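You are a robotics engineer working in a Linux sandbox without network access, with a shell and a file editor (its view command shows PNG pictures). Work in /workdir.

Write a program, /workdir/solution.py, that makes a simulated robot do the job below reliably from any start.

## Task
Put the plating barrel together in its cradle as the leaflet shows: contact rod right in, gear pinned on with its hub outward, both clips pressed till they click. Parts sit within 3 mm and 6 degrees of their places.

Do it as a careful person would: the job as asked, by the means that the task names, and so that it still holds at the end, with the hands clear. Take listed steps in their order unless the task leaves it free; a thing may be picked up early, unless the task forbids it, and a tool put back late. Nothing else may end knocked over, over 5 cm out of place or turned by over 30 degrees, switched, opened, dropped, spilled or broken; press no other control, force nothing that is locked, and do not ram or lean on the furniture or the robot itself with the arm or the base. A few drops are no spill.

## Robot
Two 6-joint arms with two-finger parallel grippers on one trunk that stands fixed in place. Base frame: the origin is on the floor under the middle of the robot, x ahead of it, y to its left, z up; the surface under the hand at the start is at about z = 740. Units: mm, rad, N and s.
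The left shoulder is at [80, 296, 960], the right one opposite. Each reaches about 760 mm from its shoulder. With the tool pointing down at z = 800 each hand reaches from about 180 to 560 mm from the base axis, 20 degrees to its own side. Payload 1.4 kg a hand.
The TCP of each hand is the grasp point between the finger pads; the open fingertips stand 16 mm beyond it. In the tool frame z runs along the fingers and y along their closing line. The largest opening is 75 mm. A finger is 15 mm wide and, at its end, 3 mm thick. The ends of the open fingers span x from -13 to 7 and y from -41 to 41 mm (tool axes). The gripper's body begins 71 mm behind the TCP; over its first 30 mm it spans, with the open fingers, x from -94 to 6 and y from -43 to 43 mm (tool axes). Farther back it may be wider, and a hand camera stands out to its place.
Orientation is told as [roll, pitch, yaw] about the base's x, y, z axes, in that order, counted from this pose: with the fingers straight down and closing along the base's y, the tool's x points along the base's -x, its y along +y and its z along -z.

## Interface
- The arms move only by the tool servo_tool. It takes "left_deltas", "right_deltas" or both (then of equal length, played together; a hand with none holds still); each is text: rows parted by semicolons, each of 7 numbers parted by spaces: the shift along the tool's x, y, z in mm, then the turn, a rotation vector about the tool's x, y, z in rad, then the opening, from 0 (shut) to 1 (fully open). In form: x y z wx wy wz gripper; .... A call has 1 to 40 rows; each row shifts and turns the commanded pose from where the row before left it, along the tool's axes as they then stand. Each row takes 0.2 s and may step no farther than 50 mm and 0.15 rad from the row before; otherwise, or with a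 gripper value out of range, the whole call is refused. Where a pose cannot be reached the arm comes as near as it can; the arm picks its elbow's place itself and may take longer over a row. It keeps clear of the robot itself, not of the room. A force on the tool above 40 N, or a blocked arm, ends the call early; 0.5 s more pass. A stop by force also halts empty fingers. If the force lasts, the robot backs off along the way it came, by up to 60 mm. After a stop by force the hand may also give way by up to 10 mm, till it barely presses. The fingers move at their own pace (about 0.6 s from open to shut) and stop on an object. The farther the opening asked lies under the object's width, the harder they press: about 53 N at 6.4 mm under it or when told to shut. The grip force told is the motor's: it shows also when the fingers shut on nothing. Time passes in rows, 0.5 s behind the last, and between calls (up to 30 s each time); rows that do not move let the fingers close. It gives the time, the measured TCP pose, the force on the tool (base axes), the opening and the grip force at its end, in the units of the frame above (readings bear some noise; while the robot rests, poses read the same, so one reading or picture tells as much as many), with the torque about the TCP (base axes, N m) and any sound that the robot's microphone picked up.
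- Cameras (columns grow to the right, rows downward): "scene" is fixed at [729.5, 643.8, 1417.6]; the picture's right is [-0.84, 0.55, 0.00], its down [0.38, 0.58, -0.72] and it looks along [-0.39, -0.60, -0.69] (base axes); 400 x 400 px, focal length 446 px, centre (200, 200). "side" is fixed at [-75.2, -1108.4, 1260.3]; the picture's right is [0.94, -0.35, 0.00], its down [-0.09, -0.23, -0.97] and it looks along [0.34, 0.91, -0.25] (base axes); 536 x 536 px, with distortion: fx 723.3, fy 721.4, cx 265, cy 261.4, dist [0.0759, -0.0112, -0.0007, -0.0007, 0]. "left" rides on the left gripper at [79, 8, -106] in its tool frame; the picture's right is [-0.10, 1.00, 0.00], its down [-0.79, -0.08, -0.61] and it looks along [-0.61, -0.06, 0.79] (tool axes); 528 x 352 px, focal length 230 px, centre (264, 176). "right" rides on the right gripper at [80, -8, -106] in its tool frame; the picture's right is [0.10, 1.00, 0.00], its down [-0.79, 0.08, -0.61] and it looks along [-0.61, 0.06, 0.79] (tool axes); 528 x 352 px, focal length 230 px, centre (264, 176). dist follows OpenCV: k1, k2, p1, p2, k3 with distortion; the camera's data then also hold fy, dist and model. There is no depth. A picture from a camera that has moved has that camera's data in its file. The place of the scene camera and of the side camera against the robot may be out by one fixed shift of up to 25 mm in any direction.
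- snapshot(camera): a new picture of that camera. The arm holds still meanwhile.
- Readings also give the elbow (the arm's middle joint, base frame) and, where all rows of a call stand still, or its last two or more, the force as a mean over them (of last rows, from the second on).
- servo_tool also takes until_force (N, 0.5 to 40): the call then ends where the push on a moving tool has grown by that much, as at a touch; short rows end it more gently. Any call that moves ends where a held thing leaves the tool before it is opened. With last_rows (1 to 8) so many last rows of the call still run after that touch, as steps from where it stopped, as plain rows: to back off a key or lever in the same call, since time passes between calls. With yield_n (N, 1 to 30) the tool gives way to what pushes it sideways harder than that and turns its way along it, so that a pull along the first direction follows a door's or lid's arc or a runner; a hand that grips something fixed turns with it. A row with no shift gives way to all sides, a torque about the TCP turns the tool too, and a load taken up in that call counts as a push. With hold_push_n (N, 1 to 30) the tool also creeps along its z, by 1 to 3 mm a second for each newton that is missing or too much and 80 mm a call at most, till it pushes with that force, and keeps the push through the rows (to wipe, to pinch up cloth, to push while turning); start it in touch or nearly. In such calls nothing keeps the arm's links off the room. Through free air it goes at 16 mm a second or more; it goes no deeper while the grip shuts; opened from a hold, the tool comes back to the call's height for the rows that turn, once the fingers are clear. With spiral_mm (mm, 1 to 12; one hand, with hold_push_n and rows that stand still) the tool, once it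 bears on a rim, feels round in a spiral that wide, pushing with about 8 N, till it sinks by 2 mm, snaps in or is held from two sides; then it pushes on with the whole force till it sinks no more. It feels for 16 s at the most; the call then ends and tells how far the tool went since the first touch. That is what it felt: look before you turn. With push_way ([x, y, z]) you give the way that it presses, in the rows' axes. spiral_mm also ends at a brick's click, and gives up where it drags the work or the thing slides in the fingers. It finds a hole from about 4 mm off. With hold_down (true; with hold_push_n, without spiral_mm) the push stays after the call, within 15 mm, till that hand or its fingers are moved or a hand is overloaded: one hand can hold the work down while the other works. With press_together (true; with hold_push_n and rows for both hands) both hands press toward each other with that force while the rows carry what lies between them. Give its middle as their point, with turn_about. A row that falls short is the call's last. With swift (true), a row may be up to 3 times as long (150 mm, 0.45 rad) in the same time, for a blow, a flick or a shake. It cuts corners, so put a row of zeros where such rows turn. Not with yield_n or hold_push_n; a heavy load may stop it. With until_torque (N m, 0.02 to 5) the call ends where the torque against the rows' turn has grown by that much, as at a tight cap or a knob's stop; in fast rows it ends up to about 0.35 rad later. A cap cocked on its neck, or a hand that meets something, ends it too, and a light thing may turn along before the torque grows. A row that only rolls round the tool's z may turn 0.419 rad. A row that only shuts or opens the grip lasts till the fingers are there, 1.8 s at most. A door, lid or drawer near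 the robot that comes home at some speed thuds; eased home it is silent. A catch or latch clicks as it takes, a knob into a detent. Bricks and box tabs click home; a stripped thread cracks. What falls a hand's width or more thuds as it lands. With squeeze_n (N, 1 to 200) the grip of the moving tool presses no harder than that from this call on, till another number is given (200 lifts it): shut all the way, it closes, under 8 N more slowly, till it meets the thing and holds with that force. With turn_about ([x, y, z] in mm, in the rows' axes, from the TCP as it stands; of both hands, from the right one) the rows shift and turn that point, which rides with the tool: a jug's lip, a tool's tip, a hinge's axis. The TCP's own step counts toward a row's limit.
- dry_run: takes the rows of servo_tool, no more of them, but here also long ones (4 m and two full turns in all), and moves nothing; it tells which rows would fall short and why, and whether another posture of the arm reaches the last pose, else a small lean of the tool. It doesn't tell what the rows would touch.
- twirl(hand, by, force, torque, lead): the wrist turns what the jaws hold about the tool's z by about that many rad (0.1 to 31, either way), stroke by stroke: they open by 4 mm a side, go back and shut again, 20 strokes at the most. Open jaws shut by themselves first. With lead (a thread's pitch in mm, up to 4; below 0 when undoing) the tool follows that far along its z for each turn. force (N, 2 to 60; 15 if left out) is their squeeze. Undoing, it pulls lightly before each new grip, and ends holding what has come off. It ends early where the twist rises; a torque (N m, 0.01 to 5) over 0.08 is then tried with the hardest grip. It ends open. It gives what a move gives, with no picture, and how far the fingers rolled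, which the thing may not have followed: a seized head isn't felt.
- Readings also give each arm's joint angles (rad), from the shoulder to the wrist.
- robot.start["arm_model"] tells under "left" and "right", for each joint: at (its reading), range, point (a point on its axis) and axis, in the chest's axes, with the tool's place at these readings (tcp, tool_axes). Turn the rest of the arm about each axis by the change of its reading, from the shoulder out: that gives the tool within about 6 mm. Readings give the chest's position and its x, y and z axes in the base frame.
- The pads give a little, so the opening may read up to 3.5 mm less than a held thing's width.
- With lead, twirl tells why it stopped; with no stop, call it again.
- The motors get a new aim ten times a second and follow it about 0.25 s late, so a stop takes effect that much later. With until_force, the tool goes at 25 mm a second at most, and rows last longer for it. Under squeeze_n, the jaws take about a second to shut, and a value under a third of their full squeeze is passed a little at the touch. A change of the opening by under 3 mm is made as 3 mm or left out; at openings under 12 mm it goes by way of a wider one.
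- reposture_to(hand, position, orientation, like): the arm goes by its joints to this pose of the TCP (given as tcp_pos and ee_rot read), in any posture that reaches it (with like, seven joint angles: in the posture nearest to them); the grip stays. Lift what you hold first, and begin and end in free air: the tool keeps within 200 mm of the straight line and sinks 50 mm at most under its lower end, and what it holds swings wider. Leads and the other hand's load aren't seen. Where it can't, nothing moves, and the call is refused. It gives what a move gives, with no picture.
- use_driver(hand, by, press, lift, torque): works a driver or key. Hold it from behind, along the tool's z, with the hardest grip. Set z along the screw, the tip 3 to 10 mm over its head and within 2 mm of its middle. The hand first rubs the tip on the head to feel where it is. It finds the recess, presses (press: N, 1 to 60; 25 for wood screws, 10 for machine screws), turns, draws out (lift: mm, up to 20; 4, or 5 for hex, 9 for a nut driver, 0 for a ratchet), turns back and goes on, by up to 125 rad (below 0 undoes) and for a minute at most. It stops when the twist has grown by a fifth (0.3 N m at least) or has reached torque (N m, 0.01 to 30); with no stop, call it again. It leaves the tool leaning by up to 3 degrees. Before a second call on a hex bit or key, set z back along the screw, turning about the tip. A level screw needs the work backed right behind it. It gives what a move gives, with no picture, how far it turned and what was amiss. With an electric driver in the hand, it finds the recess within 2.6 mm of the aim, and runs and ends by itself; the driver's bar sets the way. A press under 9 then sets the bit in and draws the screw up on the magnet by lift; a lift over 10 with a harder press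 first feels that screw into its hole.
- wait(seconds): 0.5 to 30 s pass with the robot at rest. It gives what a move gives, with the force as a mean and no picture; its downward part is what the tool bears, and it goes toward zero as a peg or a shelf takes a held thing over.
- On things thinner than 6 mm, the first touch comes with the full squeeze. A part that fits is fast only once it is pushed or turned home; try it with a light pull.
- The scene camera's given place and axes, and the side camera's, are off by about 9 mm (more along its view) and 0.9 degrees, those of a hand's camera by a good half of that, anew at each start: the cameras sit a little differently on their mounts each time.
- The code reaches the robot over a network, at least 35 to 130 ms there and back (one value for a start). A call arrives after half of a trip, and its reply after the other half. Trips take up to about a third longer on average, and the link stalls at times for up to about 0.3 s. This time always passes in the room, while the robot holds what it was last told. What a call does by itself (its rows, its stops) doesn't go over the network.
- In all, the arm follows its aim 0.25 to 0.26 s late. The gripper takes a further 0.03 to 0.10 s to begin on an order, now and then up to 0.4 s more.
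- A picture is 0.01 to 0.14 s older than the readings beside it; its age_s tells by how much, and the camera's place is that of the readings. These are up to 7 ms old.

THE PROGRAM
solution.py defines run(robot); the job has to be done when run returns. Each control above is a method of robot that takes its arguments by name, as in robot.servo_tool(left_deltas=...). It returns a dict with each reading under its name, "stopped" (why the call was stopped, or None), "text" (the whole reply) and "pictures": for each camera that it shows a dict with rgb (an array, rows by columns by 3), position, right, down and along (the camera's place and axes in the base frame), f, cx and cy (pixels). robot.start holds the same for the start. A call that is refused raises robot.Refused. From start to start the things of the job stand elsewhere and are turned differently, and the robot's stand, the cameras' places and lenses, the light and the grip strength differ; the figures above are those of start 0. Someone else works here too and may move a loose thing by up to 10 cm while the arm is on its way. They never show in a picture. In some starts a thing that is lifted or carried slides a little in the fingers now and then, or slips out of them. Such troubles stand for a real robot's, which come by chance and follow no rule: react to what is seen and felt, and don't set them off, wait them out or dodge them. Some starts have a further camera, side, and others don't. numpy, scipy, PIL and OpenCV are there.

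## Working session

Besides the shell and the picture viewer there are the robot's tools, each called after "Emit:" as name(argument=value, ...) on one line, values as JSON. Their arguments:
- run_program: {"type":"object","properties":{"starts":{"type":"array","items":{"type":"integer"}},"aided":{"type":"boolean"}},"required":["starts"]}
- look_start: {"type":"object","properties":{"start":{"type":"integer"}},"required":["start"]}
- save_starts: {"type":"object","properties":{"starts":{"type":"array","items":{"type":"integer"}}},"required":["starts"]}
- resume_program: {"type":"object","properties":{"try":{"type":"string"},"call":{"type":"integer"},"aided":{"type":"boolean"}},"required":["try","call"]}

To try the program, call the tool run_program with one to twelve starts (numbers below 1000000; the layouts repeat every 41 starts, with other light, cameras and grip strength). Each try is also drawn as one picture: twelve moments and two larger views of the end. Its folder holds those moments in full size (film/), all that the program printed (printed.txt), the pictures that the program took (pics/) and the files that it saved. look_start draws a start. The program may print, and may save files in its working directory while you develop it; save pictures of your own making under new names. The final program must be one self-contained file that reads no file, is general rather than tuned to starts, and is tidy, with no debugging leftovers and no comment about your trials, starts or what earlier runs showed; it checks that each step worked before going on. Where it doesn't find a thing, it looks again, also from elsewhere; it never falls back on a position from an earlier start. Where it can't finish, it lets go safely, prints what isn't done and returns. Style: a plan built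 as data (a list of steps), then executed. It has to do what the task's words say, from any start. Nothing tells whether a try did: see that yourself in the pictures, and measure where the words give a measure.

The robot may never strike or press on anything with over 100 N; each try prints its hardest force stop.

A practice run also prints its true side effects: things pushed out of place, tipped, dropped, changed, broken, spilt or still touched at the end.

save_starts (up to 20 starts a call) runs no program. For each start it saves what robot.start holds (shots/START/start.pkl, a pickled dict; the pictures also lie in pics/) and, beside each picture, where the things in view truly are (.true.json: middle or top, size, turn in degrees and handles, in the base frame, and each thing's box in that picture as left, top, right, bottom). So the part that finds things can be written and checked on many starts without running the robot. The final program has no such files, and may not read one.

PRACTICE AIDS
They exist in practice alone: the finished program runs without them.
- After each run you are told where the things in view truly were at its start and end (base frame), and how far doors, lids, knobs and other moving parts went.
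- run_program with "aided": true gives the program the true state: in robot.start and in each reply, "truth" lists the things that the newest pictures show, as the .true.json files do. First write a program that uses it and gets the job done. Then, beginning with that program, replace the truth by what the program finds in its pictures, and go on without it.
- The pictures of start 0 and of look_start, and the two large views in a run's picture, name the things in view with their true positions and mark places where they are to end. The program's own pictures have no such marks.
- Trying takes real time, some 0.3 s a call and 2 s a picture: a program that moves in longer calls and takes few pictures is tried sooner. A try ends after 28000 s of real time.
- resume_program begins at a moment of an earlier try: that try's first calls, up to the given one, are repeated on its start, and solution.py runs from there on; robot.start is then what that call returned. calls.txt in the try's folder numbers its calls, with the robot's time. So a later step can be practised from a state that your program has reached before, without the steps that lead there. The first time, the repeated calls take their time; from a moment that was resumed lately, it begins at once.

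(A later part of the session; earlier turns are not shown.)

```bash
cd /workdir && cat src/c_arms.py src/d_shapes.py src/d_things.py
```

```text
# ---------------------------------------------------------------- the arms' bodies and their errors

def finger_points():
    """Points on one finger (y counts outward from its pad), each with the room it is given."""
    rows = []
    for z, back, thick, room in ((18, -8, 2.4, 0), (12, -13, 3.3, 0), (5, -19, 4.4, 0.5), (-3, -27, 5.5, 1),
                                 (-12, -35, 6.7, 1.5), (-22, -43, 11, 2.5), (-32, -53, 15.5, 3.5),
                                 (-44, -66, 21, 5), (-56, -84, 25, 6)):
        xs = np.linspace(6, back, 2 + int((6 - back) / (10 + 2 * room)))
        rows += [(x + 1.4, y, z - 1.8, room) for x in xs for y in (room, thick)]
    return np.array(rows)


FINGER = finger_points()
PALM = np.array([(x, y, -84, 19) for x in (-80, -56, -32, -8) for y in (-29, 0, 29)]
                + [(x, y, z, 6.6) for x in (-91, 3) for y in (-40, 0, 40) for z in (-71, -98)]
                + [(-44, 0, z, 36) for z in (-115, -140, -170, -195)] + [(-82, 0, -108, 17)]
                + [(87, y, -117, 20) for y in (-7, 7)] + [(x, 0, -119, 15.5) for x in (8, 32, 56)], float)
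LIMBS = {1: [(0, 0, z, 55) for z in (110, 160, 210, 264)],
         2: [(x, 0, 60, 48) for x in (0, 50, 100, 150, 200, 245)],
         3: [(0, 0, -30, 48), (62, 0, -74, 46)]}


def hand_balls(width):
    return np.vstack([PALM] + [FINGER * [1, s, 1, 1] + [0, s * width / 2, 0, 0] for s in (1, -1)])


def gravity_loads(base, posture):
    """About how far the arm's own weight bends each joint, or takes up its play, from -1 to 1."""
    frames = chain(base, posture)
    torques = np.zeros(np.shape(posture))
    for link, middle, weight in ((1, (0, 0, 150), 12), (2, (130, 0, 50), 10), (3, (20, 0, -60), 7), (5, (0, 0, -60), 8)):
        at = frames[link][..., :3, :3] @ np.array(middle, float) + frames[link][..., :3, 3]
        for k in range(1, link + 1):
            moment = np.cross(at - frames[k][..., :3, 3], [0, 0, -weight])
            torques[..., k] += (moment * frames[k][..., :3, AXES[k]]).sum(-1) / 1000
    return np.tanh(torques / [1, 20, 12, 0.3, 0.2, 1])


class Arm:
    """One arm: what it reads, what it was told, and where that truly puts its tool."""

    DOUBT = np.array([5, 3, 3, 0.005, 0.012, 0.003] + [0.04] * 6 + [1e-5, 0.02, 0.02, 0.005, 0.006, 1e-5])

    def __init__(self, hand, start):
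        self.hand = hand
        self.side = 1 if hand == "left" else -1
        axis = np.add(start["chest position"], start["arm_model"][hand]["point"][0])
        self.base = shift(axis[0], axis[1], start["chest position"][2])
        self.errors = np.zeros(18)
        self.mount = nominal_mount(self.side)
        self.cast = np.array([0.03, 0.15])
        self.opening = 75.0
        self.thing = self.held = self.gripped = None
        self.way_out = None
        self.read(start)
        self.forget_command()
        self.park = np.array([0.45 * self.side, -0.35, -0.1, -0.95, 0, 0])

    def read(self, reply):
        self.posture = solve(self.base, read_pose(reply, self.hand))[0]
        self.width = reply[self.hand + "_gripper_width"]
        self.force = np.array(reply.get(self.hand + "_mean force", reply[self.hand + "_force"]))

    def forget_command(self):
        """told is the pose last commanded, aimed the posture meant by it, and trim the allowance for the joints' lag."""
        self.told, self.aimed, self.trim = chain(self.base, self.posture)[-1], self.posture, np.zeros(6)

    @property
    def load(self):
        """Balls that fill what the hand holds, in the tool's frame."""
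        if self.thing:
            return np.c_[put(self.held, self.thing.kind.balls[:, :3]), self.thing.kind.balls[:, 3]]

    def frames(self, posture, errors=None):
        """The true frames; the errors are those of the stand, of the joints' zeros and of the joints' give."""
        e = self.errors if errors is None else errors
        return chain(self.base @ twist(e[:6]), posture + e[6:12] + e[12:] * gravity_loads(self.base, posture))

    def tool(self):
        return self.frames(self.posture)[-1]

    def reach(self, tool):
        """The readings at which the tool truly has this pose, and their room to the joints' ends."""
        e = self.errors
        true, room = solve(self.base @ twist(e[:6]), tool)
        posture = true - e[6:12]
        posture = posture - e[12:] * gravity_loads(self.base, posture)
        return posture, np.minimum(room, np.minimum(posture - LOW, HIGH - posture).min(-1))

    def balls(self, posture, width, load=None):
        """Balls that fill the arm, the hand and its load: middles and radii."""
        frames = self.frames(posture)
        groups = [(frames[k], np.array(rows, float)) for k, rows in LIMBS.items()]
        groups.append((frames[-1], np.vstack([hand_balls(width)] + ([] if load is None else [load]))))
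        return (np.concatenate([put(M, rows[:, :3]) for M, rows in groups], -2),
                np.concatenate([rows[:, 3] for _, rows in groups]))


def clearance(middles, radii, obstacles, enough=60.0):
    """The least distance of each set of balls from obstacles: (shape, pose, growth) each."""
    if middles.size > 300000:
        pieces = [np.array_split(each, 2) for each in (middles, np.broadcast_to(radii, middles.shape[:-1]))]
        return np.concatenate([clearance(*piece, obstacles, enough) for piece in zip(*pieces)])
    points, radii = middles.reshape(-1, 3), np.broadcast_to(radii, middles.shape[:-1]).ravel()
    least = np.full(len(points), enough)
    for shape, pose, grow in obstacles:
        ball = bound(np.vstack(shape.hulls))
        near = np.flatnonzero(np.linalg.norm(points - put(pose, ball[:3]), axis=1) - radii < ball[3] + enough)
        local = put(inv(pose), points[near]).T
        distance = np.min([(planes[:, :3] @ local + planes[:, 3:]).max(0) for planes in shape.solids], 0)
        least[near] = np.minimum(least[near], distance - radii[near] - grow)
    return least.reshape(middles.shape[:-1]).min(-1)
# ---------------------------------------------------------------- the shapes of the hand and of the parts

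def gripper_shape(side, width):
    """The fingers' edges as the hand's own camera sees them, and the solids that block its sight."""
    shape = Shape(2.5)

    def on(finger, points):
        points = np.array(points, float) * [1, finger, 1] + [0, finger * width / 2, 0]
        return put(twist([1.4, 0, -1.8, 0.0073, -0.0037, 0]), points) * [1, side, 1]

    for finger in (-1, 1):
        shape.path(on(finger, [(5.1, 2.4, 15.8), (6, 6.7, -12), (6.2, 20.1, -44.5)]))
        shape.path(on(finger, [(0, 0.4, 18), (-7.9, 0.6, 18.4), (-19.3, 0.4, 4.9), (-50.2, 2.4, -29.7)]))
        waist = list(corners((6, -34.5), (0.3, 6.7), (-12,)))
        shape.solid(on(finger, waist + list(corners((6, -8), (0, 2.4), (18,)))))
        shape.solid(on(finger, waist + [(6, 25, -53), (-60, 2, -40)] + list(corners((6, -80), (3, 24), (-61,)))))
    shape.solid(on(1, corners((6.4, -45), (-36, 25), (-61.5, -74))))
    shape.solid(corners((0.7, -87), (-45, 45), (-70, -100)))
    shape.solid(corners((-8, -80), (-36, 36), (-100, -260)))
    for finger, line in ((-1, [(3.7, 26.2, -53.3), (6.1, 24, -60.2)]), (-1, [(3, 24.3, -60.8), (-40, 24.3, -60.7)]),
                         (1, [(4.5, 23.3, -52), (4.1, 23.5, -67)]), (1, [(-3.3, 24.6, -68.1), (-38.7, 24.6, -68.2)]),
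                         (1, [(6.3, -30, -63.1), (6.5, -11, -63.3)]), (1, [(2.4, -36.1, -63.7), (1.8, -35.7, -70.4)])):
        shape.path(on(finger, line))
    shape.path(on(1, [(-1.7, -20.3 - width / 2, -69.1), (-1.5, 0.7 - width / 2, -69.4)]))
    return shape


def nominal_mount(side):
    right, along = np.array([-0.0973 * side, 0.9953, 0]), np.array([-0.609, -0.0595 * side, 0.791])
    return frame(np.c_[right, np.cross(along, right), along], (79.5, 7.7 * side, -106.4))


def drum_shape():
    """Origin on the axis, in the middle of the body; the bush points along y."""
    shape = Shape(4.0)
    section = [(-23.1, -40), (23.1, -40), (46.2, 0), (25, 36.7), (25, 52), (-25, 52), (-25, 36.7), (-46.2, 0)]
    for s in (-1, 1):
        flank = [(21, -40), (23.1, -40), (46.2, 0), (25, 36.7), (21, 36.7)]
        shape.solid([(s * x, y, z) for x, z in flank for y in (-73, 73)])
        shape.solid([(x, s * y, z) for x, z in section if z < 50 for y in (65, 73)])
        shape.box((s * 21, s * 25), (-73, 73), (30, 52), 0)
        shape.box((-25, 25), (s * 65, s * 73), (30, 52), 0)
    shape.box((-23, 23), (-73, 73), (-40, -37), 0)
    ends = [np.array([(x, y, z) for x, z in section]) for y in (-73, 73)]
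    for end in ends:
        shape.path(end, shut=True)
    for k, edge in enumerate(zip(*ends)):
        shape.path(edge, 0.3 if k in (3, 6) else 1)
    shape.path([(-21, -65, 52), (21, -65, 52), (21, 65, 52), (-21, 65, 52)], shut=True)
    shape.step = 2.5
    shape.round((0, 73, 0), (0, 95, 0), (11, 11))
    shape.ring((0, 95, 0), EY, 3.5)
    shape.round((0, -73, 0), (0, -85, 0), (11, 11), (0, 0.5), 0.5)
    shape.box((-6, 6), (-119, -85), (-6, 6))
    shape.ring((0, -111.5, 6), EZ, 2.5)
    shape.box((-48, 48), (-84, 84), (-68, -42), 0)
    for y in (-1, 1):
        shape.box((-30, 30), (y * 74, y * 84), (-45, -26), 0)
        for x in (-1, 1):
            shape.box((x * 24, x * 46), (y * 40, y * 64), (-45, -16), 0)
    return shape


def baffle_shape():
    """Origin in the middle of the hole."""
    shape = Shape(3.0)
    shape.box((-20.2, 20.2), (-1.7, 1.7), (-40.4, 40.4))
    for y in (-1.7, 1.7):
        shape.ring((0, y, 0), EY, 6.45)
    return shape


def rod_shape():
    """Origin where the shaft leaves the head; the head points along y."""
    shape = Shape(3.0)
    shape.round((0, 0, 0), (0, -131, 0), (3, 3), (0.5, 0), 0.7)
    shape.round((0, -131, 0), (0, -137, 0), (3, 1.2), (0, 1))
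    shape.soft_box((-9, 9), (0, 30), (-9, 9), 2.2, 2)
    return shape


def gear_shape():
    """Origin in the middle of the flat face; the hub points along z."""
    shape = Shape(2.0)
    shape.round((0, 0, 0), (0, 0, 7.9), (28, 28), (0, 0), 0)
    shape.round((0, 0, 8), (0, 0, 18), (13, 13), (0.5, 1))
    for z in (0, 18):
        shape.path([(-6.4, -6.4, z), (6.4, -6.4, z), (6.4, 6.4, z), (-6.4, 6.4, z)], 2, True)
    for z, weight in ((8, 0.5), (0, 0.25)):
        tooth = [(25, -1.9, z), (29, -0.87, z), (29, 0.87, z), (25, 1.9, z)]
        shape.path(put(spin(2, np.arange(28) * np.pi / 14), tooth).reshape(-1, 3), weight, True)
    return shape


def pin_shape():
    """Origin where the shank leaves the head; the head points along z."""
    shape = Shape(1.5)
    shape.round((0, 0, 0), (0, 0, 19), (6.4, 6.4))
    shape.round((0, 0, 0), (0, 0, -19.3), (1.6, 1.6), (0, 0), 0.9)
    shape.round((0, 0, -19.3), (0, 0, -22.3), (1.6, 0.6), (0, 0.5), 0.9)
    return shape


def door_shape(weight=1.0):
    """Origin in the middle of the plate's underside. The weight is that of all but the ribs."""
    shape = Shape(4.0)
    shape.box((-24.8, 24.8), (-72.6, 72.6), (0.3, 4.2), weight)
    shape.box((-5.7, 5.7), (-15.9, 15.9), (4.2, 19.5), 0.5 * weight)
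    shape.box((-20, 20), (-64, 64), (-6, 0.3), 0.3 * weight)
    for y in (-54.5, -35.5, 35.5, 54.5):
        shape.box((-21.9, 21.9), (y - 1.4, y + 1.4), (4.2, 6.2), 0.8)
    return shape


def clip_shape():
    """Origin in the middle of the bridge's underside."""
    shape = Shape(2.0)
    shape.box((-28.6, 28.6), (-6.9, 6.9), (0, 3.8))
    shape.box((-7.9, 7.9), (-6.8, 6.8), (3.8, 17.4))
    leg = [(28.7, 0), (28.7, -13.4), (27.1, -13.4), (25.3, -9.9), (25.3, 0)]
    for s in (-1, 1):
        shape.prism(*([(s * x, y, z) for x, z in leg] for y in (-6.9, 6.9)))
    return shape


def blocks(*boxes):
    shape = Shape(4.0)
    for box in boxes:
        shape.box(*box, 0)
    return shape


def leaflet_shape():
    """Origin on the table, in the middle of the lower edge; the board leans back along x."""
    shape = Shape(8.0)
    face = [(0, -210, 2), (0, 210, 2), (185, 210, 265), (185, -210, 265)]
    shape.path(face, shut=True)
    shape.solid(face + list(corners((0, 200), (-210, 210), (0,))) + [(200, y, 265) for y in (-210, 210)])
    return shape


# ---------------------------------------------------------------- the parts and the plan

TABLE = 740.0
LIFT = 42.0
DRUM, LEAFLET, RIBS = drum_shape(), leaflet_shape(), door_shape(0)
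JIG = blocks(((84, 116), (-216, -184), (-68, -41)), ((-74, 74), (-13, 13), (-68, -60)))  # pin stand, cradle's lugs
PAD_SPOTS = ((-2, 4), (-1, 8), (2, 11), (-3, 11), (3, 13.5), (-3, 13.5), (6, 15.5))


@dataclass(eq=False)
class Pinch:
    """A way to take a part between the pads, told in the part's frame."""

    point: tuple
    closing: np.ndarray
    way: np.ndarray        # where the fingers point when the hand is upright
    width: float
    leans: tuple = (12,)   # the best leans of the hand toward its camera's side, in degrees
    cost: float = 0.0
    short: float = 0.0     # how far before the seat the fingers have to let go; infinite if it won't do for seating


class Kind:
    """A kind of part.

    paint: for each tint, the solids that show it; it is sought by the first. turns: the turns that leave it as it is.
    rests: how it can lie on the table, the usual way first. holder: what it stands in when it rests that way.
    twins: moves after which it looks much the same, but isn't.
    tip: the point that enters first. heel: (point, opening) where fingertips can push it home.
    """

    def __init__(self, name, shape, paint, turns, rests, pinches, tip, heel, holder=None, twins=()):
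        self.name, self.shape, self.tints, self.turns, self.rests = name, shape, list(paint), turns, rests
        self.tip, self.heel, self.holder, self.twins = np.array(tip, float), heel, holder, twins
        draw = np.random.default_rng(0).dirichlet
        inside = [draw([0.6 / len(hull) ** 0.5] * len(hull), 300) @ hull for hull in shape.hulls]
        self.size = np.ptp(np.vstack(shape.hulls), axis=0).max()
        self.middle = (np.vstack(shape.hulls).min(0) + np.vstack(shape.hulls).max(0)) / 2
        marks = [spread_out(np.vstack([0.85 * inside[k] + 0.15 * shape.hulls[k].mean(0) for k in solids]), 30 // len(paint))
                 for solids in paint.values()]
        self.marks, self.anchor = np.vstack(marks), marks[0].mean(0)
        self.balls = np.c_[spread_out(np.vstack(shape.hulls + inside), 40), np.full(40, 2.0)]
        rows = []
        for pinch, sign, lean, (x, z) in itertools.product(pinches, (1, -1), range(-84, 85, 6), PAD_SPOTS):
            upright = frame(np.c_[np.cross(sign * pinch.closing, pinch.way), sign * pinch.closing, pinch.way], pinch.point)
            leaning = min(1.5, *(abs(lean - best) / 25 + 0.3 * rank for rank, best in enumerate(pinch.leans)))
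            rows.append((upright @ spin(1, -lean * DEG) @ shift(-x, 0, -z), pinch.width, pinch.short,
                         pinch.cost + leaning + z / 10 + abs(x - lean / 12) / 30 + (z > 15)))
        grips, widths, shorts, costs = map(np.array, zip(*rows))
        near, free = [(shape, HERE, 0)] + [(holder, HERE, 2)] * bool(holder), np.zeros(len(grips), bool)
        for width in set(widths):
            balls = hand_balls(width + 1.5)
            free[widths == width] = clearance(put(grips[widths == width], balls[:, :3]), balls[:, 3], near, 1.0) > 0.1
        self.grips, self.widths, self.shorts, self.costs = grips[free], widths[free], shorts[free], costs[free]


def turns_about(axis, n):
    return spin(axis, np.arange(n) * 2 * np.pi / n)


BAFFLE = Kind(
    "baffle", baffle_shape(), {"blue": [0]}, turns_about(2, 2),
    rests=[shift(0, 0, 45.5), shift(0, 0, 2) @ spin(0, 90 * DEG)],
    pinches=[Pinch((0, 0, 33), EY, -EZ, 3.5), Pinch((0, 0, 33), EY, -EZ, 3.5, (36,), cost=0.6, short=16),
             Pinch((0, 0, 35), EX, -EZ, 41, cost=0.9, short=24)],
    tip=(0, 0, -40.4), heel=((0, 0, 40.4), 0),
    holder=blocks(((-27, 27), (3, 16), (-45.5, -17)), ((-27, 27), (-16, -3), (-45.5, -17))))
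ROD = Kind(
    "contact rod", rod_shape(), {"yellow": [0], "grey": [2]}, turns_about(1, 4),
    rests=[shift(0, 0, 15), shift(0, 0, 9) @ spin(0, 3 * DEG)],
    pinches=[Pinch((0, 16, 1.5), EX, -EZ, 18, (30,))] + [
        Pinch((0, -20, 0), roll[:3, 0], -roll[:3, 2], 6, (24,), cost=0.8, short=42)
        for roll in spin(1, np.array([-36, -26, -14, 14, 26, 36]) * DEG)],
    tip=(0, -137, 0), heel=((0, 30, 0), 0),
    holder=blocks(((-13, 13), (-113, 27), (-15, -9)), ((-13, 13), (-96, -86), (-9, -3))))
GEAR = Kind(
    "gear", gear_shape(), {"yellow": [0, 1]}, turns_about(2, 4),
    rests=[HERE, shift(0, 0, 18) @ spin(0, np.pi)],
    pinches=[Pinch((0, 0, 14), turn[:3, 0], -EZ, 26, (40, -33)) for turn in turns_about(2, 24)[:12]],
    tip=(0, 0, 0), heel=((0, 0, 18), 16), twins=turns_about(2, 28)[1:7])
PIN = Kind(
    "pin", pin_shape(), {"green": [0]}, turns_about(2, 24),
    rests=[shift(0, 0, 6.4) @ spin(1, 90 * DEG)],
    pinches=[Pinch((0, 0, 11), EY, EX, 13, (33,)), Pinch((0, 0, -1.6), EZ, EX, 41.3, cost=0.5, short=np.inf)] + [
        Pinch((0, 0, 10), spin(0, skew * DEG)[:3, 1], EX, width, cost=cost, short=np.inf)
        for skew, width, cost in ((20, 19, 0.6), (-20, 19, 0.6), (40, 23, 0.9), (-40, 23, 0.9))] + [
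        Pinch((0, 0, -1), spin(0, skew * DEG)[:3, 1], EX, 42, cost=1.2, short=np.inf) for skew in (68, -68)],
    tip=(0, 0, -22.3), heel=((0, 0, 19), 0), twins=[about((0, 0, 9.5), spin(0, np.pi))])
DOOR = Kind(
    "door", door_shape(), {"cream": [0], "red": [3, 4, 5, 6]}, turns_about(2, 2),
    rests=[shift(0, 0, 6), shift(0, 0, 16.5) @ spin(1, 140 * DEG)],
    pinches=[Pinch((0, 0, 13), EX, -EZ, 12), Pinch((0, 0, 13), EY, -EZ, 32, cost=0.4)] + [
        Pinch((0, y, 2), EX, -EZ, 50, cost=0.8, short=np.inf) for y in (-48, 48)],
    tip=(0, 0, -6), heel=((0, 0, 20), 0))
CLIP = Kind(
    "clip", clip_shape(), {"red": [0, 1, 2, 3]}, turns_about(2, 2),
    rests=[shift(0, 0, 13.4), shift(0, 0, 7) @ spin(0, 90 * DEG), shift(0, 0, 17.5) @ spin(0, np.pi)],
    pinches=[Pinch((0, 0, 11), EX, -EZ, 16), Pinch((0, 0, 16.5), EY, -EZ, 14, cost=0.6)],
    tip=(0, 0, -13.4), heel=((0, 0, 17.5), 0))
KINDS = (GEAR, BAFFLE, DOOR, ROD, PIN, CLIP)


@dataclass(eq=False)
class Step:
    """One part to be put in. Seat and way are told in the drum's frame, depths back from the seat."""

    name: str
    kind: Kind
    seat: np.ndarray
    way: np.ndarray
    entry: float           # the depth at which the tip meets the mouth
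    play: float            # how far apart the tries lie when the hand feels for the mouth
    force: float           # the push that it gets at the seat
    view: tuple = None     # from where its depth is seen best, to either side
    askew: float = 0.0     # the turn with which it passes the mouth more easily
    slot: float = 0.0      # then the depth at which its slot begins
    clicks: bool = False   # it is home when it is heard to click
    watched: bool = False  # its own hand's camera does not see well how it is held


PLAN = [
    Step("baffle into its slot", BAFFLE, shift(0, 0, 3.5), -EZ, 88.9, 2.4, 4, (0, 0.6, 0.8), 28 * DEG, 75, watched=True),
    Step("contact rod right in", ROD, shift(0, 96, 0), -EY, 136, 2.8, 11, (0.6, 0.1, 0.8), watched=True),
    Step("gear onto the shaft, hub outward", GEAR, shift(0, -85, 0) @ spin(0, 90 * DEG), EY, 34, 1.4, 7, (0.5, 0.35, 0.8)),
    Step("pin through the shaft", PIN, shift(0, -111.5, 6), -EZ, 22.3, 2.4, 4, (0.65, 0.45, 0.6)),
    Step("door onto the collar", DOOR, shift(0, 0, 52), -EZ, 6, 1.5, 5, (0.75, 0.2, 0.6)),
    Step("clip at the gear's end", CLIP, shift(0, -45, 57), -EZ, 12.4, 1.4, 23, clicks=True),
    Step("clip at the rod's end", CLIP, shift(0, 45, 57), -EZ, 12.4, 1.4, 23, clicks=True),
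]


@dataclass(eq=False)
class Thing:
    """One part in the room, as it was last seen."""

    kind: Kind
    pose: np.ndarray = None
    trust: float = 0.0
    state: str = "loose"   # or "held", or "placed"
    sight: object = None
    moved: bool = False
    upset: bool = False    # it may no longer rest in the usual way
    detours: int = 0
    lift: float = LIFT     # the height from which it is approached, and to which it is lifted

    @property
    def middle(self):
        return put(self.pose, self.kind.middle)
```

```bash
cd /workdir && cat src/e_motion.py src/f_sight.py
```

```text
# ---------------------------------------------------------------- moving

class Trouble(Exception):
    """A move or a step did not come off."""


TROUBLES = (Trouble, ValueError, IndexError)    # the last two arise where a search leaves nothing to choose from


def ease(n):
    """Fractions of a way, for n rows that start and end softly."""
    t = np.arange(1, n + 1) / n
    return t * t * (3 - 2 * t)


def thread(stations, fractions):
    """Postures along a way of straight pieces in joint space."""
    stations = np.array(stations)
    lengths = np.linalg.norm(np.diff(stations, axis=0) * [3, 3, 2.5, 1.5, 1.3, 1], axis=1) + 1e-9
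    ends = np.r_[0, np.cumsum(lengths)]
    return np.stack([np.interp(fractions * ends[-1], ends, column) for column in stations.T], -1)


class Mover:
    """Moves the arms between the obstacles that are known."""

    def __init__(self, robot):
        self.robot = robot
        self.arms = {hand: Arm(hand, robot.start) for hand in HANDS}
        self.random = np.random.default_rng(0)
        self.things = [Thing(step.kind) for step in PLAN]
        self.fixtures = {"robot": (blocks(((-70, 175), (-440, 440), (790, 850)), ((-110, 10), (-60, 60), (790, 1700))), HERE)}
        self.clicked = False

    def other(self, arm):
        return self.arms["right" if arm.hand == "left" else "left"]

    def obstacles(self, but=()):
        fixed = [(shape, pose, 0) for name, (shape, pose) in self.fixtures.items() if name not in but]
        return fixed + [(thing.kind.shape, thing.pose, 3 * (thing.state == "loose")) for thing in self.things
                        if thing.pose is not None and thing.state != "held" and thing not in but]

    def room(self, arm, postures, width, load=None, but=(), alone=False):
        """How far the arm stays from everything. Only the fingers and their load may come down to the table."""
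        middles, radii = arm.balls(postures, width, load)
        least = clearance(middles, radii, self.obstacles(but))
        if "table" not in but:
            least = np.minimum(least, (middles[..., 2] - radii - TABLE - 8 * (radii > 6.5)).min(-1))
        if not alone:
            other = self.other(arm)
            centres, sizes = other.balls(other.posture, other.opening, other.load)
            for k in np.flatnonzero((sizes > 15) | (np.arange(len(sizes)) % 9 == 0)):
                distance = np.linalg.norm(middles - centres[k], axis=-1) - radii
                least = np.minimum(least, distance.min(-1) - max(sizes[k], 20))
        return least

    def send(self, arm, poses):
        """Command these poses of the tool, one a row."""
        for first in range(0, len(poses), 40):
            some = poses[first:first + 40]
            rows = np.c_[untwist(inv(np.concatenate([[arm.told], some[:-1]])) @ some), np.full(len(some), arm.opening / 75)]
            text = ";".join(" ".join(f"{value:.6f}" for value in row) for row in rows)
            try:
                reply = self.robot.servo_tool(**{arm.hand + "_deltas": text})
            except self.robot.Refused as refusal:
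                raise Trouble(f"the {arm.hand} arm refused a move ({refusal})") from refusal
            for each in self.arms.values():
                each.read(reply)
            arm.told = some[-1]
            self.clicked |= any(word in str(reply.get("heard")) for word in ("snap", "click"))
            if reply["stopped"] or "out of reach" in reply["text"]:
                arm.forget_command()
                raise Trouble(f"the {arm.hand} arm stopped short ({reply['stopped'] or 'out of reach'})")
            if arm.thing and arm.width < min(5, arm.gripped / 2):
                arm.forget_command()
                raise Trouble(f"the {arm.thing.kind.name} slipped out of the fingers")

    def follow(self, arm, postures, rest=2):
        poses = shift(arm.trim[:3]) @ chain(arm.base, postures)[-1] @ twist(arm.trim * [0, 0, 0, 1, 1, 1])
        before = np.concatenate([[arm.told], poses[:-1]])
        far, turn = gap(before, poses)
        pieces = np.ceil(np.maximum(far / 44, turn / 0.135) + 1e-9).astype(int)
        self.send(arm, np.concatenate([*map(between, before, poses, pieces)] + [poses[-1:]] * rest))
        arm.aimed = postures[-1]

    def glide(self, arm, tool, pace=10.0, rest=1):
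        """Take the tool straight to a pose, by about pace mm a row."""
        start = arm.frames(arm.aimed)[-1]
        far, turn = gap(start, tool)
        way = start @ twist(np.outer(ease(2 + int(max(far, turn * 250) / pace)), untwist(inv(start) @ tool)))
        postures, reach = arm.reach(way)
        if reach[-1] < 0.012 or reach.min() < 0:
            raise Trouble(f"the {arm.hand} arm cannot reach there")
        self.follow(arm, postures, rest)

    def correct(self, arm, tool, point, free=np.zeros(3), slack=0.0):
        """Trim the command by what the readings miss of a pose, above all at a point of the tool.

        The miss along the free direction, and the first millimetres of slack, are left as they are.
        """
        now = arm.tool()
        miss = put(tool, point) - put(now, point)
        miss -= free * (miss @ free)
        miss = unit(miss) * max(0, np.linalg.norm(miss) - slack)
        turn = untwist(inv(now) @ tool)[3:] * (0 if slack else 0.4)
        limits = np.array([9, 9, 9, 0.04, 0.04, 0.04])
        arm.trim = np.clip(arm.trim + np.r_[0.7 * miss - now[:3, :3] @ np.cross(turn, point), turn], -limits, limits)

    def aim(self, arm, tool, point, within=0.8, tries=4, free=np.zeros(3)):
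        """Glide to a pose and work off the joints' lag."""
        self.glide(arm, tool)
        for _ in range(tries):
            miss = put(tool, point) - put(arm.tool(), point)
            if np.linalg.norm(miss - free * (miss @ free)) < within:
                break
            self.correct(arm, tool, point, free)
            self.glide(arm, tool, rest=0)

    def route(self, arm, goal, margin):
        """A way to a posture that keeps the margin wherever its two ends allow."""
        def room(postures):
            return self.room(arm, postures, max(arm.opening, arm.width), arm.load)

        ends = np.array([arm.posture, goal])
        tools = arm.frames(ends)[-1]
        at_ends = np.minimum(room(ends), margin) - 2
        lifted = []
        for end, tool in zip(ends, tools):
            postures, reach = arm.reach(shift(0, 0, np.arange(0, 200, 30)) @ tool)
            lifted.append([end] + [p for p, r in zip(postures[1:], reach[1:]) if r > 0.05])
        for attempt in range(400):
            if attempt < 7:
                via = [some[min(attempt, len(some) - 1)] for some in lifted]
            else:
                first, last = (some[self.random.integers(len(some))] for some in lifted)
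                high = [p + self.random.normal(size=6) * min(0.5, 0.004 * attempt) for p in (first, last)]
                for posture, tuck in zip(high, self.random.uniform(0, min(1, attempt / 60), 2)):
                    posture[1:4] += tuck * (np.array([-0.2, 0.0, -0.8]) - posture[1:4])
                via = [first, *np.clip(high, LOW + 0.08, HIGH - 0.08), last]
            way = [ends[0], *via, goal]
            postures = thread(way, np.linspace(0, 1, 70))
            distance, turn = gap(arm.frames(postures)[-1][:, None], tools)
            allowed = (at_ends + 0.12 * np.maximum(distance, 100 * turn)).min(1).clip(max=margin)
            allowed = np.minimum(allowed, allowed * (1 if attempt < 200 else 0.6))
            if (postures[:, 2] > -1.25).all() and (room(postures) >= allowed - 0.5).all():
                return way
        raise Trouble(f"no free way for the {arm.hand} arm")

    def travel(self, arm, goal, margin=22.0):
        way = self.route(arm, goal, margin)
        poses = chain(arm.base, thread(way, np.linspace(0, 1, 41)))[-1]
        far, turn = gap(poses[:-1], poses[1:])
        arm.trim = np.zeros(6)
        self.follow(arm, thread(way, ease(3 + int(np.maximum(far / 32, turn / 0.11).sum()))))
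        far, turn = gap(arm.told, chain(arm.base, arm.posture)[-1])
        if far > 14 or turn > 0.09:
            arm.forget_command()
            self.follow(arm, goal[None])

    def park(self, arm):
        if np.abs(arm.posture - arm.park).max() > 0.1:
            self.travel(arm, arm.park)

    def grip(self, arm, opening):
        arm.opening = float(np.clip(opening, 0, 75))
        self.send(arm, np.array([arm.told] * 2))


# ---------------------------------------------------------------- looking

BLURS = (2.5, 1.5, 1, 0.7, 0.5)
FAINT, FAIR = 0.1, 0.24    # marks for a part that is worth a closer look, and for one that counts as seen


class Sight:
    """A picture of a hand camera, with the posture in which it was taken.

    Covers are what blocks the camera's sight: (shape, view, growth) each.
    """

    def __init__(self, arm, data):
        self.arm, self.posture, self.width = arm, arm.posture, arm.width
        self.picture = Picture(data)
        self.gripper = gripper_shape(arm.side, arm.width)
        self.drum = None

    @property
    def camera(self):
        return self.arm.frames(self.posture)[-1] @ self.arm.mount

    def covers(self, things=(), grow=1.0):
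        """The hand and other things, (shape, pose) each."""
        back = inv(self.camera)
        return [(self.gripper, inv(self.arm.mount), 1.5)] + [(shape, back @ pose, grow) for shape, pose in things]

    def shows(self, points, covers):
        return self.picture.open_to(put(inv(self.camera), points), covers)

    def distance(self, point):
        return np.linalg.norm(point - self.camera[:3, 3])

    def on_level(self, pixels, height):
        """Where the pixels' rays come down to this height."""
        camera = self.camera
        rays = self.picture.rays(pixels) @ camera[:3, :3].T
        return camera[:3, 3] + rays * ((height - camera[2, 3]) / np.minimum(rays[:, 2:], -1e-3))

    def fit(self, shape, pose, covers, prior, reach, blurs=BLURS, rate=None):
        """Fit a shape that may lie up to reach mm from the pose. The fit's pose is a view."""
        view = inv(self.camera) @ pose
        guesses = [view]
        if reach:
            middle = put(view, bound(np.vstack(shape.hulls))[:3])
            spread = 2.5 if reach > 8 else 1.5
            step = np.linalg.norm(middle) / self.picture.focal * spread
            across = np.arange(-np.ceil(reach / step), np.ceil(reach / step) + 1) * step
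            rolls = np.linspace(-1, 1, 5) * reach / 500 if reach > 8 else [0]
            x, y, z, roll = combos(across, across, (-0.35 * reach, 0, 0.35 * reach), rolls)
            moves = shift(np.c_[x, y, 0 * x] + np.outer(z, unit(middle))) @ about(middle, spin(2, roll))
            guesses += self.picture.search(shape, view, moves, covers, spread, 4)
        return max((Fit(shape, self.picture, covers, guess, view, prior, blurs) for guess in guesses),
                   key=rate or (lambda fit: fit.quality * min(1, fit.amount / 100) ** 0.5))

    def tinted(self, kind, marks):
        """Which of a part's marks, given in the camera's frame, have their tint."""
        groups = np.split(self.picture.project(marks), len(kind.tints), -2)
        return np.concatenate([self.picture.at(self.picture.tinted(tint, self.arm.cast), pixels)
                               for tint, pixels in zip(kind.tints, groups)], -1)

    def paint(self, kind, view, covers):
        """The share of a part's marks that have its tint, and the share of them that is in sight."""
        marks = put(view, kind.marks)
        seen = self.picture.open_to(marks, covers)
        return self.tinted(kind, marks)[seen].sum() / max(1, seen.sum()), seen.mean()

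    def rate(self, kind, fit, covers):
        """How sure the fit of a part is that may be largely hidden."""
        return fit.quality * min(1, 0.4 + self.paint(kind, fit.pose, covers)[0]) * min(1, fit.amount / 25)

    def judge(self, kind, pose, covers, reach=0):
        """Fit a part that rests near the pose; gives how sure that is, and the pose."""
        prior = turned(sure(8, 8, 0.8, 0.012, 0.012, 0.15), shift(-put(pose, kind.middle)) @ pose)
        fit = self.fit(kind.shape, pose, covers, prior, reach, rate=lambda each: self.rate(kind, each, covers)
                       * (1 - 0.2 * np.tanh(gap(self.camera @ each.pose, pose)[0] / 8)))
        paint, seen = self.paint(kind, fit.pose, covers)
        return fit.quality * min(1, 0.25 + paint) * min(1, seen / 0.7) * min(1, fit.amount / 15), self.camera @ fit.pose

    def tell_apart(self, kind, pose, covers):
        """Of a part's pose and those in which it looks much the same, the one that suits the picture best."""
        def merit(mark, pose):
            _, pixels, normals, weights = self.picture.outline(kind.shape, inv(self.camera) @ pose, covers)
            return 0.3 * mark + self.picture.agreement(pixels, normals, weights, 1.5) if len(pixels) else 0

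        judged = [self.judge(kind, pose @ twin, covers) for twin in [HERE, *kind.twins]]
        merits = [merit(*each) for each in judged]
        return pose if max(merits) < merits[0] + 0.01 else judged[np.argmax(merits)][1]

    def leads(self, kind, covers):
        """The pixels of patches that have the kind's tint and might be a part of it."""
        rows, columns = np.nonzero(self.picture.tinted(kind.tints[0], self.arm.cast)[::2, ::2])
        points = self.on_level(2.0 * np.c_[columns, rows], TABLE + put(kind.rests[0], kind.anchor)[2])
        rays = points - self.camera[:3, 3]
        good = (np.linalg.norm(rays, axis=1) < 480) & (unit(rays)[:, 2] < -0.42)
        good[good] = self.shows(points[good], covers)
        rows, columns, points = rows[good], columns[good], points[good]
        mask = np.zeros(self.picture.size[::-1] // 2, np.uint8)
        mask[rows, columns] = 1
        labels = cv2.connectedComponents(cv2.dilate(mask, np.ones((3, 3), np.uint8)))[1][rows, columns]
        found = []
        for label in np.unique(labels):
            some = labels == label
            area = some.sum() * (2 * self.distance(points[some].mean(0)) / self.picture.focal) ** 2
            if some.sum() > 3 and 0.01 < area / kind.size ** 2 < 1.5:
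                found.append(2.0 * np.c_[columns[some], rows[some]])
        return sorted(found, key=len, reverse=True)[:4]

    def explains(self, kind, pose, patch):
        """The share of a patch that a part in this pose would fill."""
        grain = self.distance(pose[:3, 3]) / self.picture.focal
        back = inv(pose) @ self.camera
        return kind.shape.hides(back[:3, 3], put(back, 2000 * self.picture.rays(patch)), 2 * grain).mean()

    def recognise(self, kind, rest, patch, covers):
        """Try a part in every turn around a patch; gives the best judgement."""
        picture, back = self.picture, inv(self.camera)
        anchor = put(rest, kind.anchor)
        spot = self.on_level(patch.mean(0)[None], TABLE + anchor[2])[0]
        grain = self.distance(spot) / picture.focal
        step = max(kind.size / 40, 1.5 * grain)
        spread = 1.5 if step < 2 * grain else 2.5 if step < 3.5 * grain else 4
        across = np.arange(-np.ceil(0.27 * kind.size / step), np.ceil(0.27 * kind.size / step) + 1) * step
        slides = np.c_[tuple(combos(across, across, [0]))]
        moves = (slides @ back[:3, :3].T).astype(np.float32)[:, None]
        alike = ((rest @ kind.turns @ inv(rest))[:, 2, 2] > 0.999).sum()
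        tries = []
        for yaw in np.arange(0, 2 * np.pi / alike, min(0.2, 2.5 * step / kind.size)):
            pose = shift(spot) @ spin(2, yaw) @ shift(-anchor) @ rest
            points, _, normals, weights = picture.outline(kind.shape, back @ pose, covers)
            if len(points) > 10:
                paint = self.tinted(kind, put(back @ pose, kind.marks) + moves).mean(1)
                likely = np.argsort(-paint)[:250]
                few = slice(None, None, 1 + len(points) // 100)
                pixels = picture.project(put(back @ pose, points[few]).astype(np.float32) + moves[likely])
                marks = picture.agreement(pixels, normals[few], weights[few], spread) * (0.25 + paint[likely])
                tries.append((marks.max(), shift(slides[likely[marks.argmax()]]) @ pose))
        tries.sort(key=lambda each: -each[0])
        judged = [self.judge(kind, pose, covers) for _, pose in tries[:8]]
        return max(((mark * min(1, self.explains(kind, pose, patch) / 0.9) ** 2, pose) for mark, pose in judged),
                   key=lambda each: each[0], default=(0, None))
```

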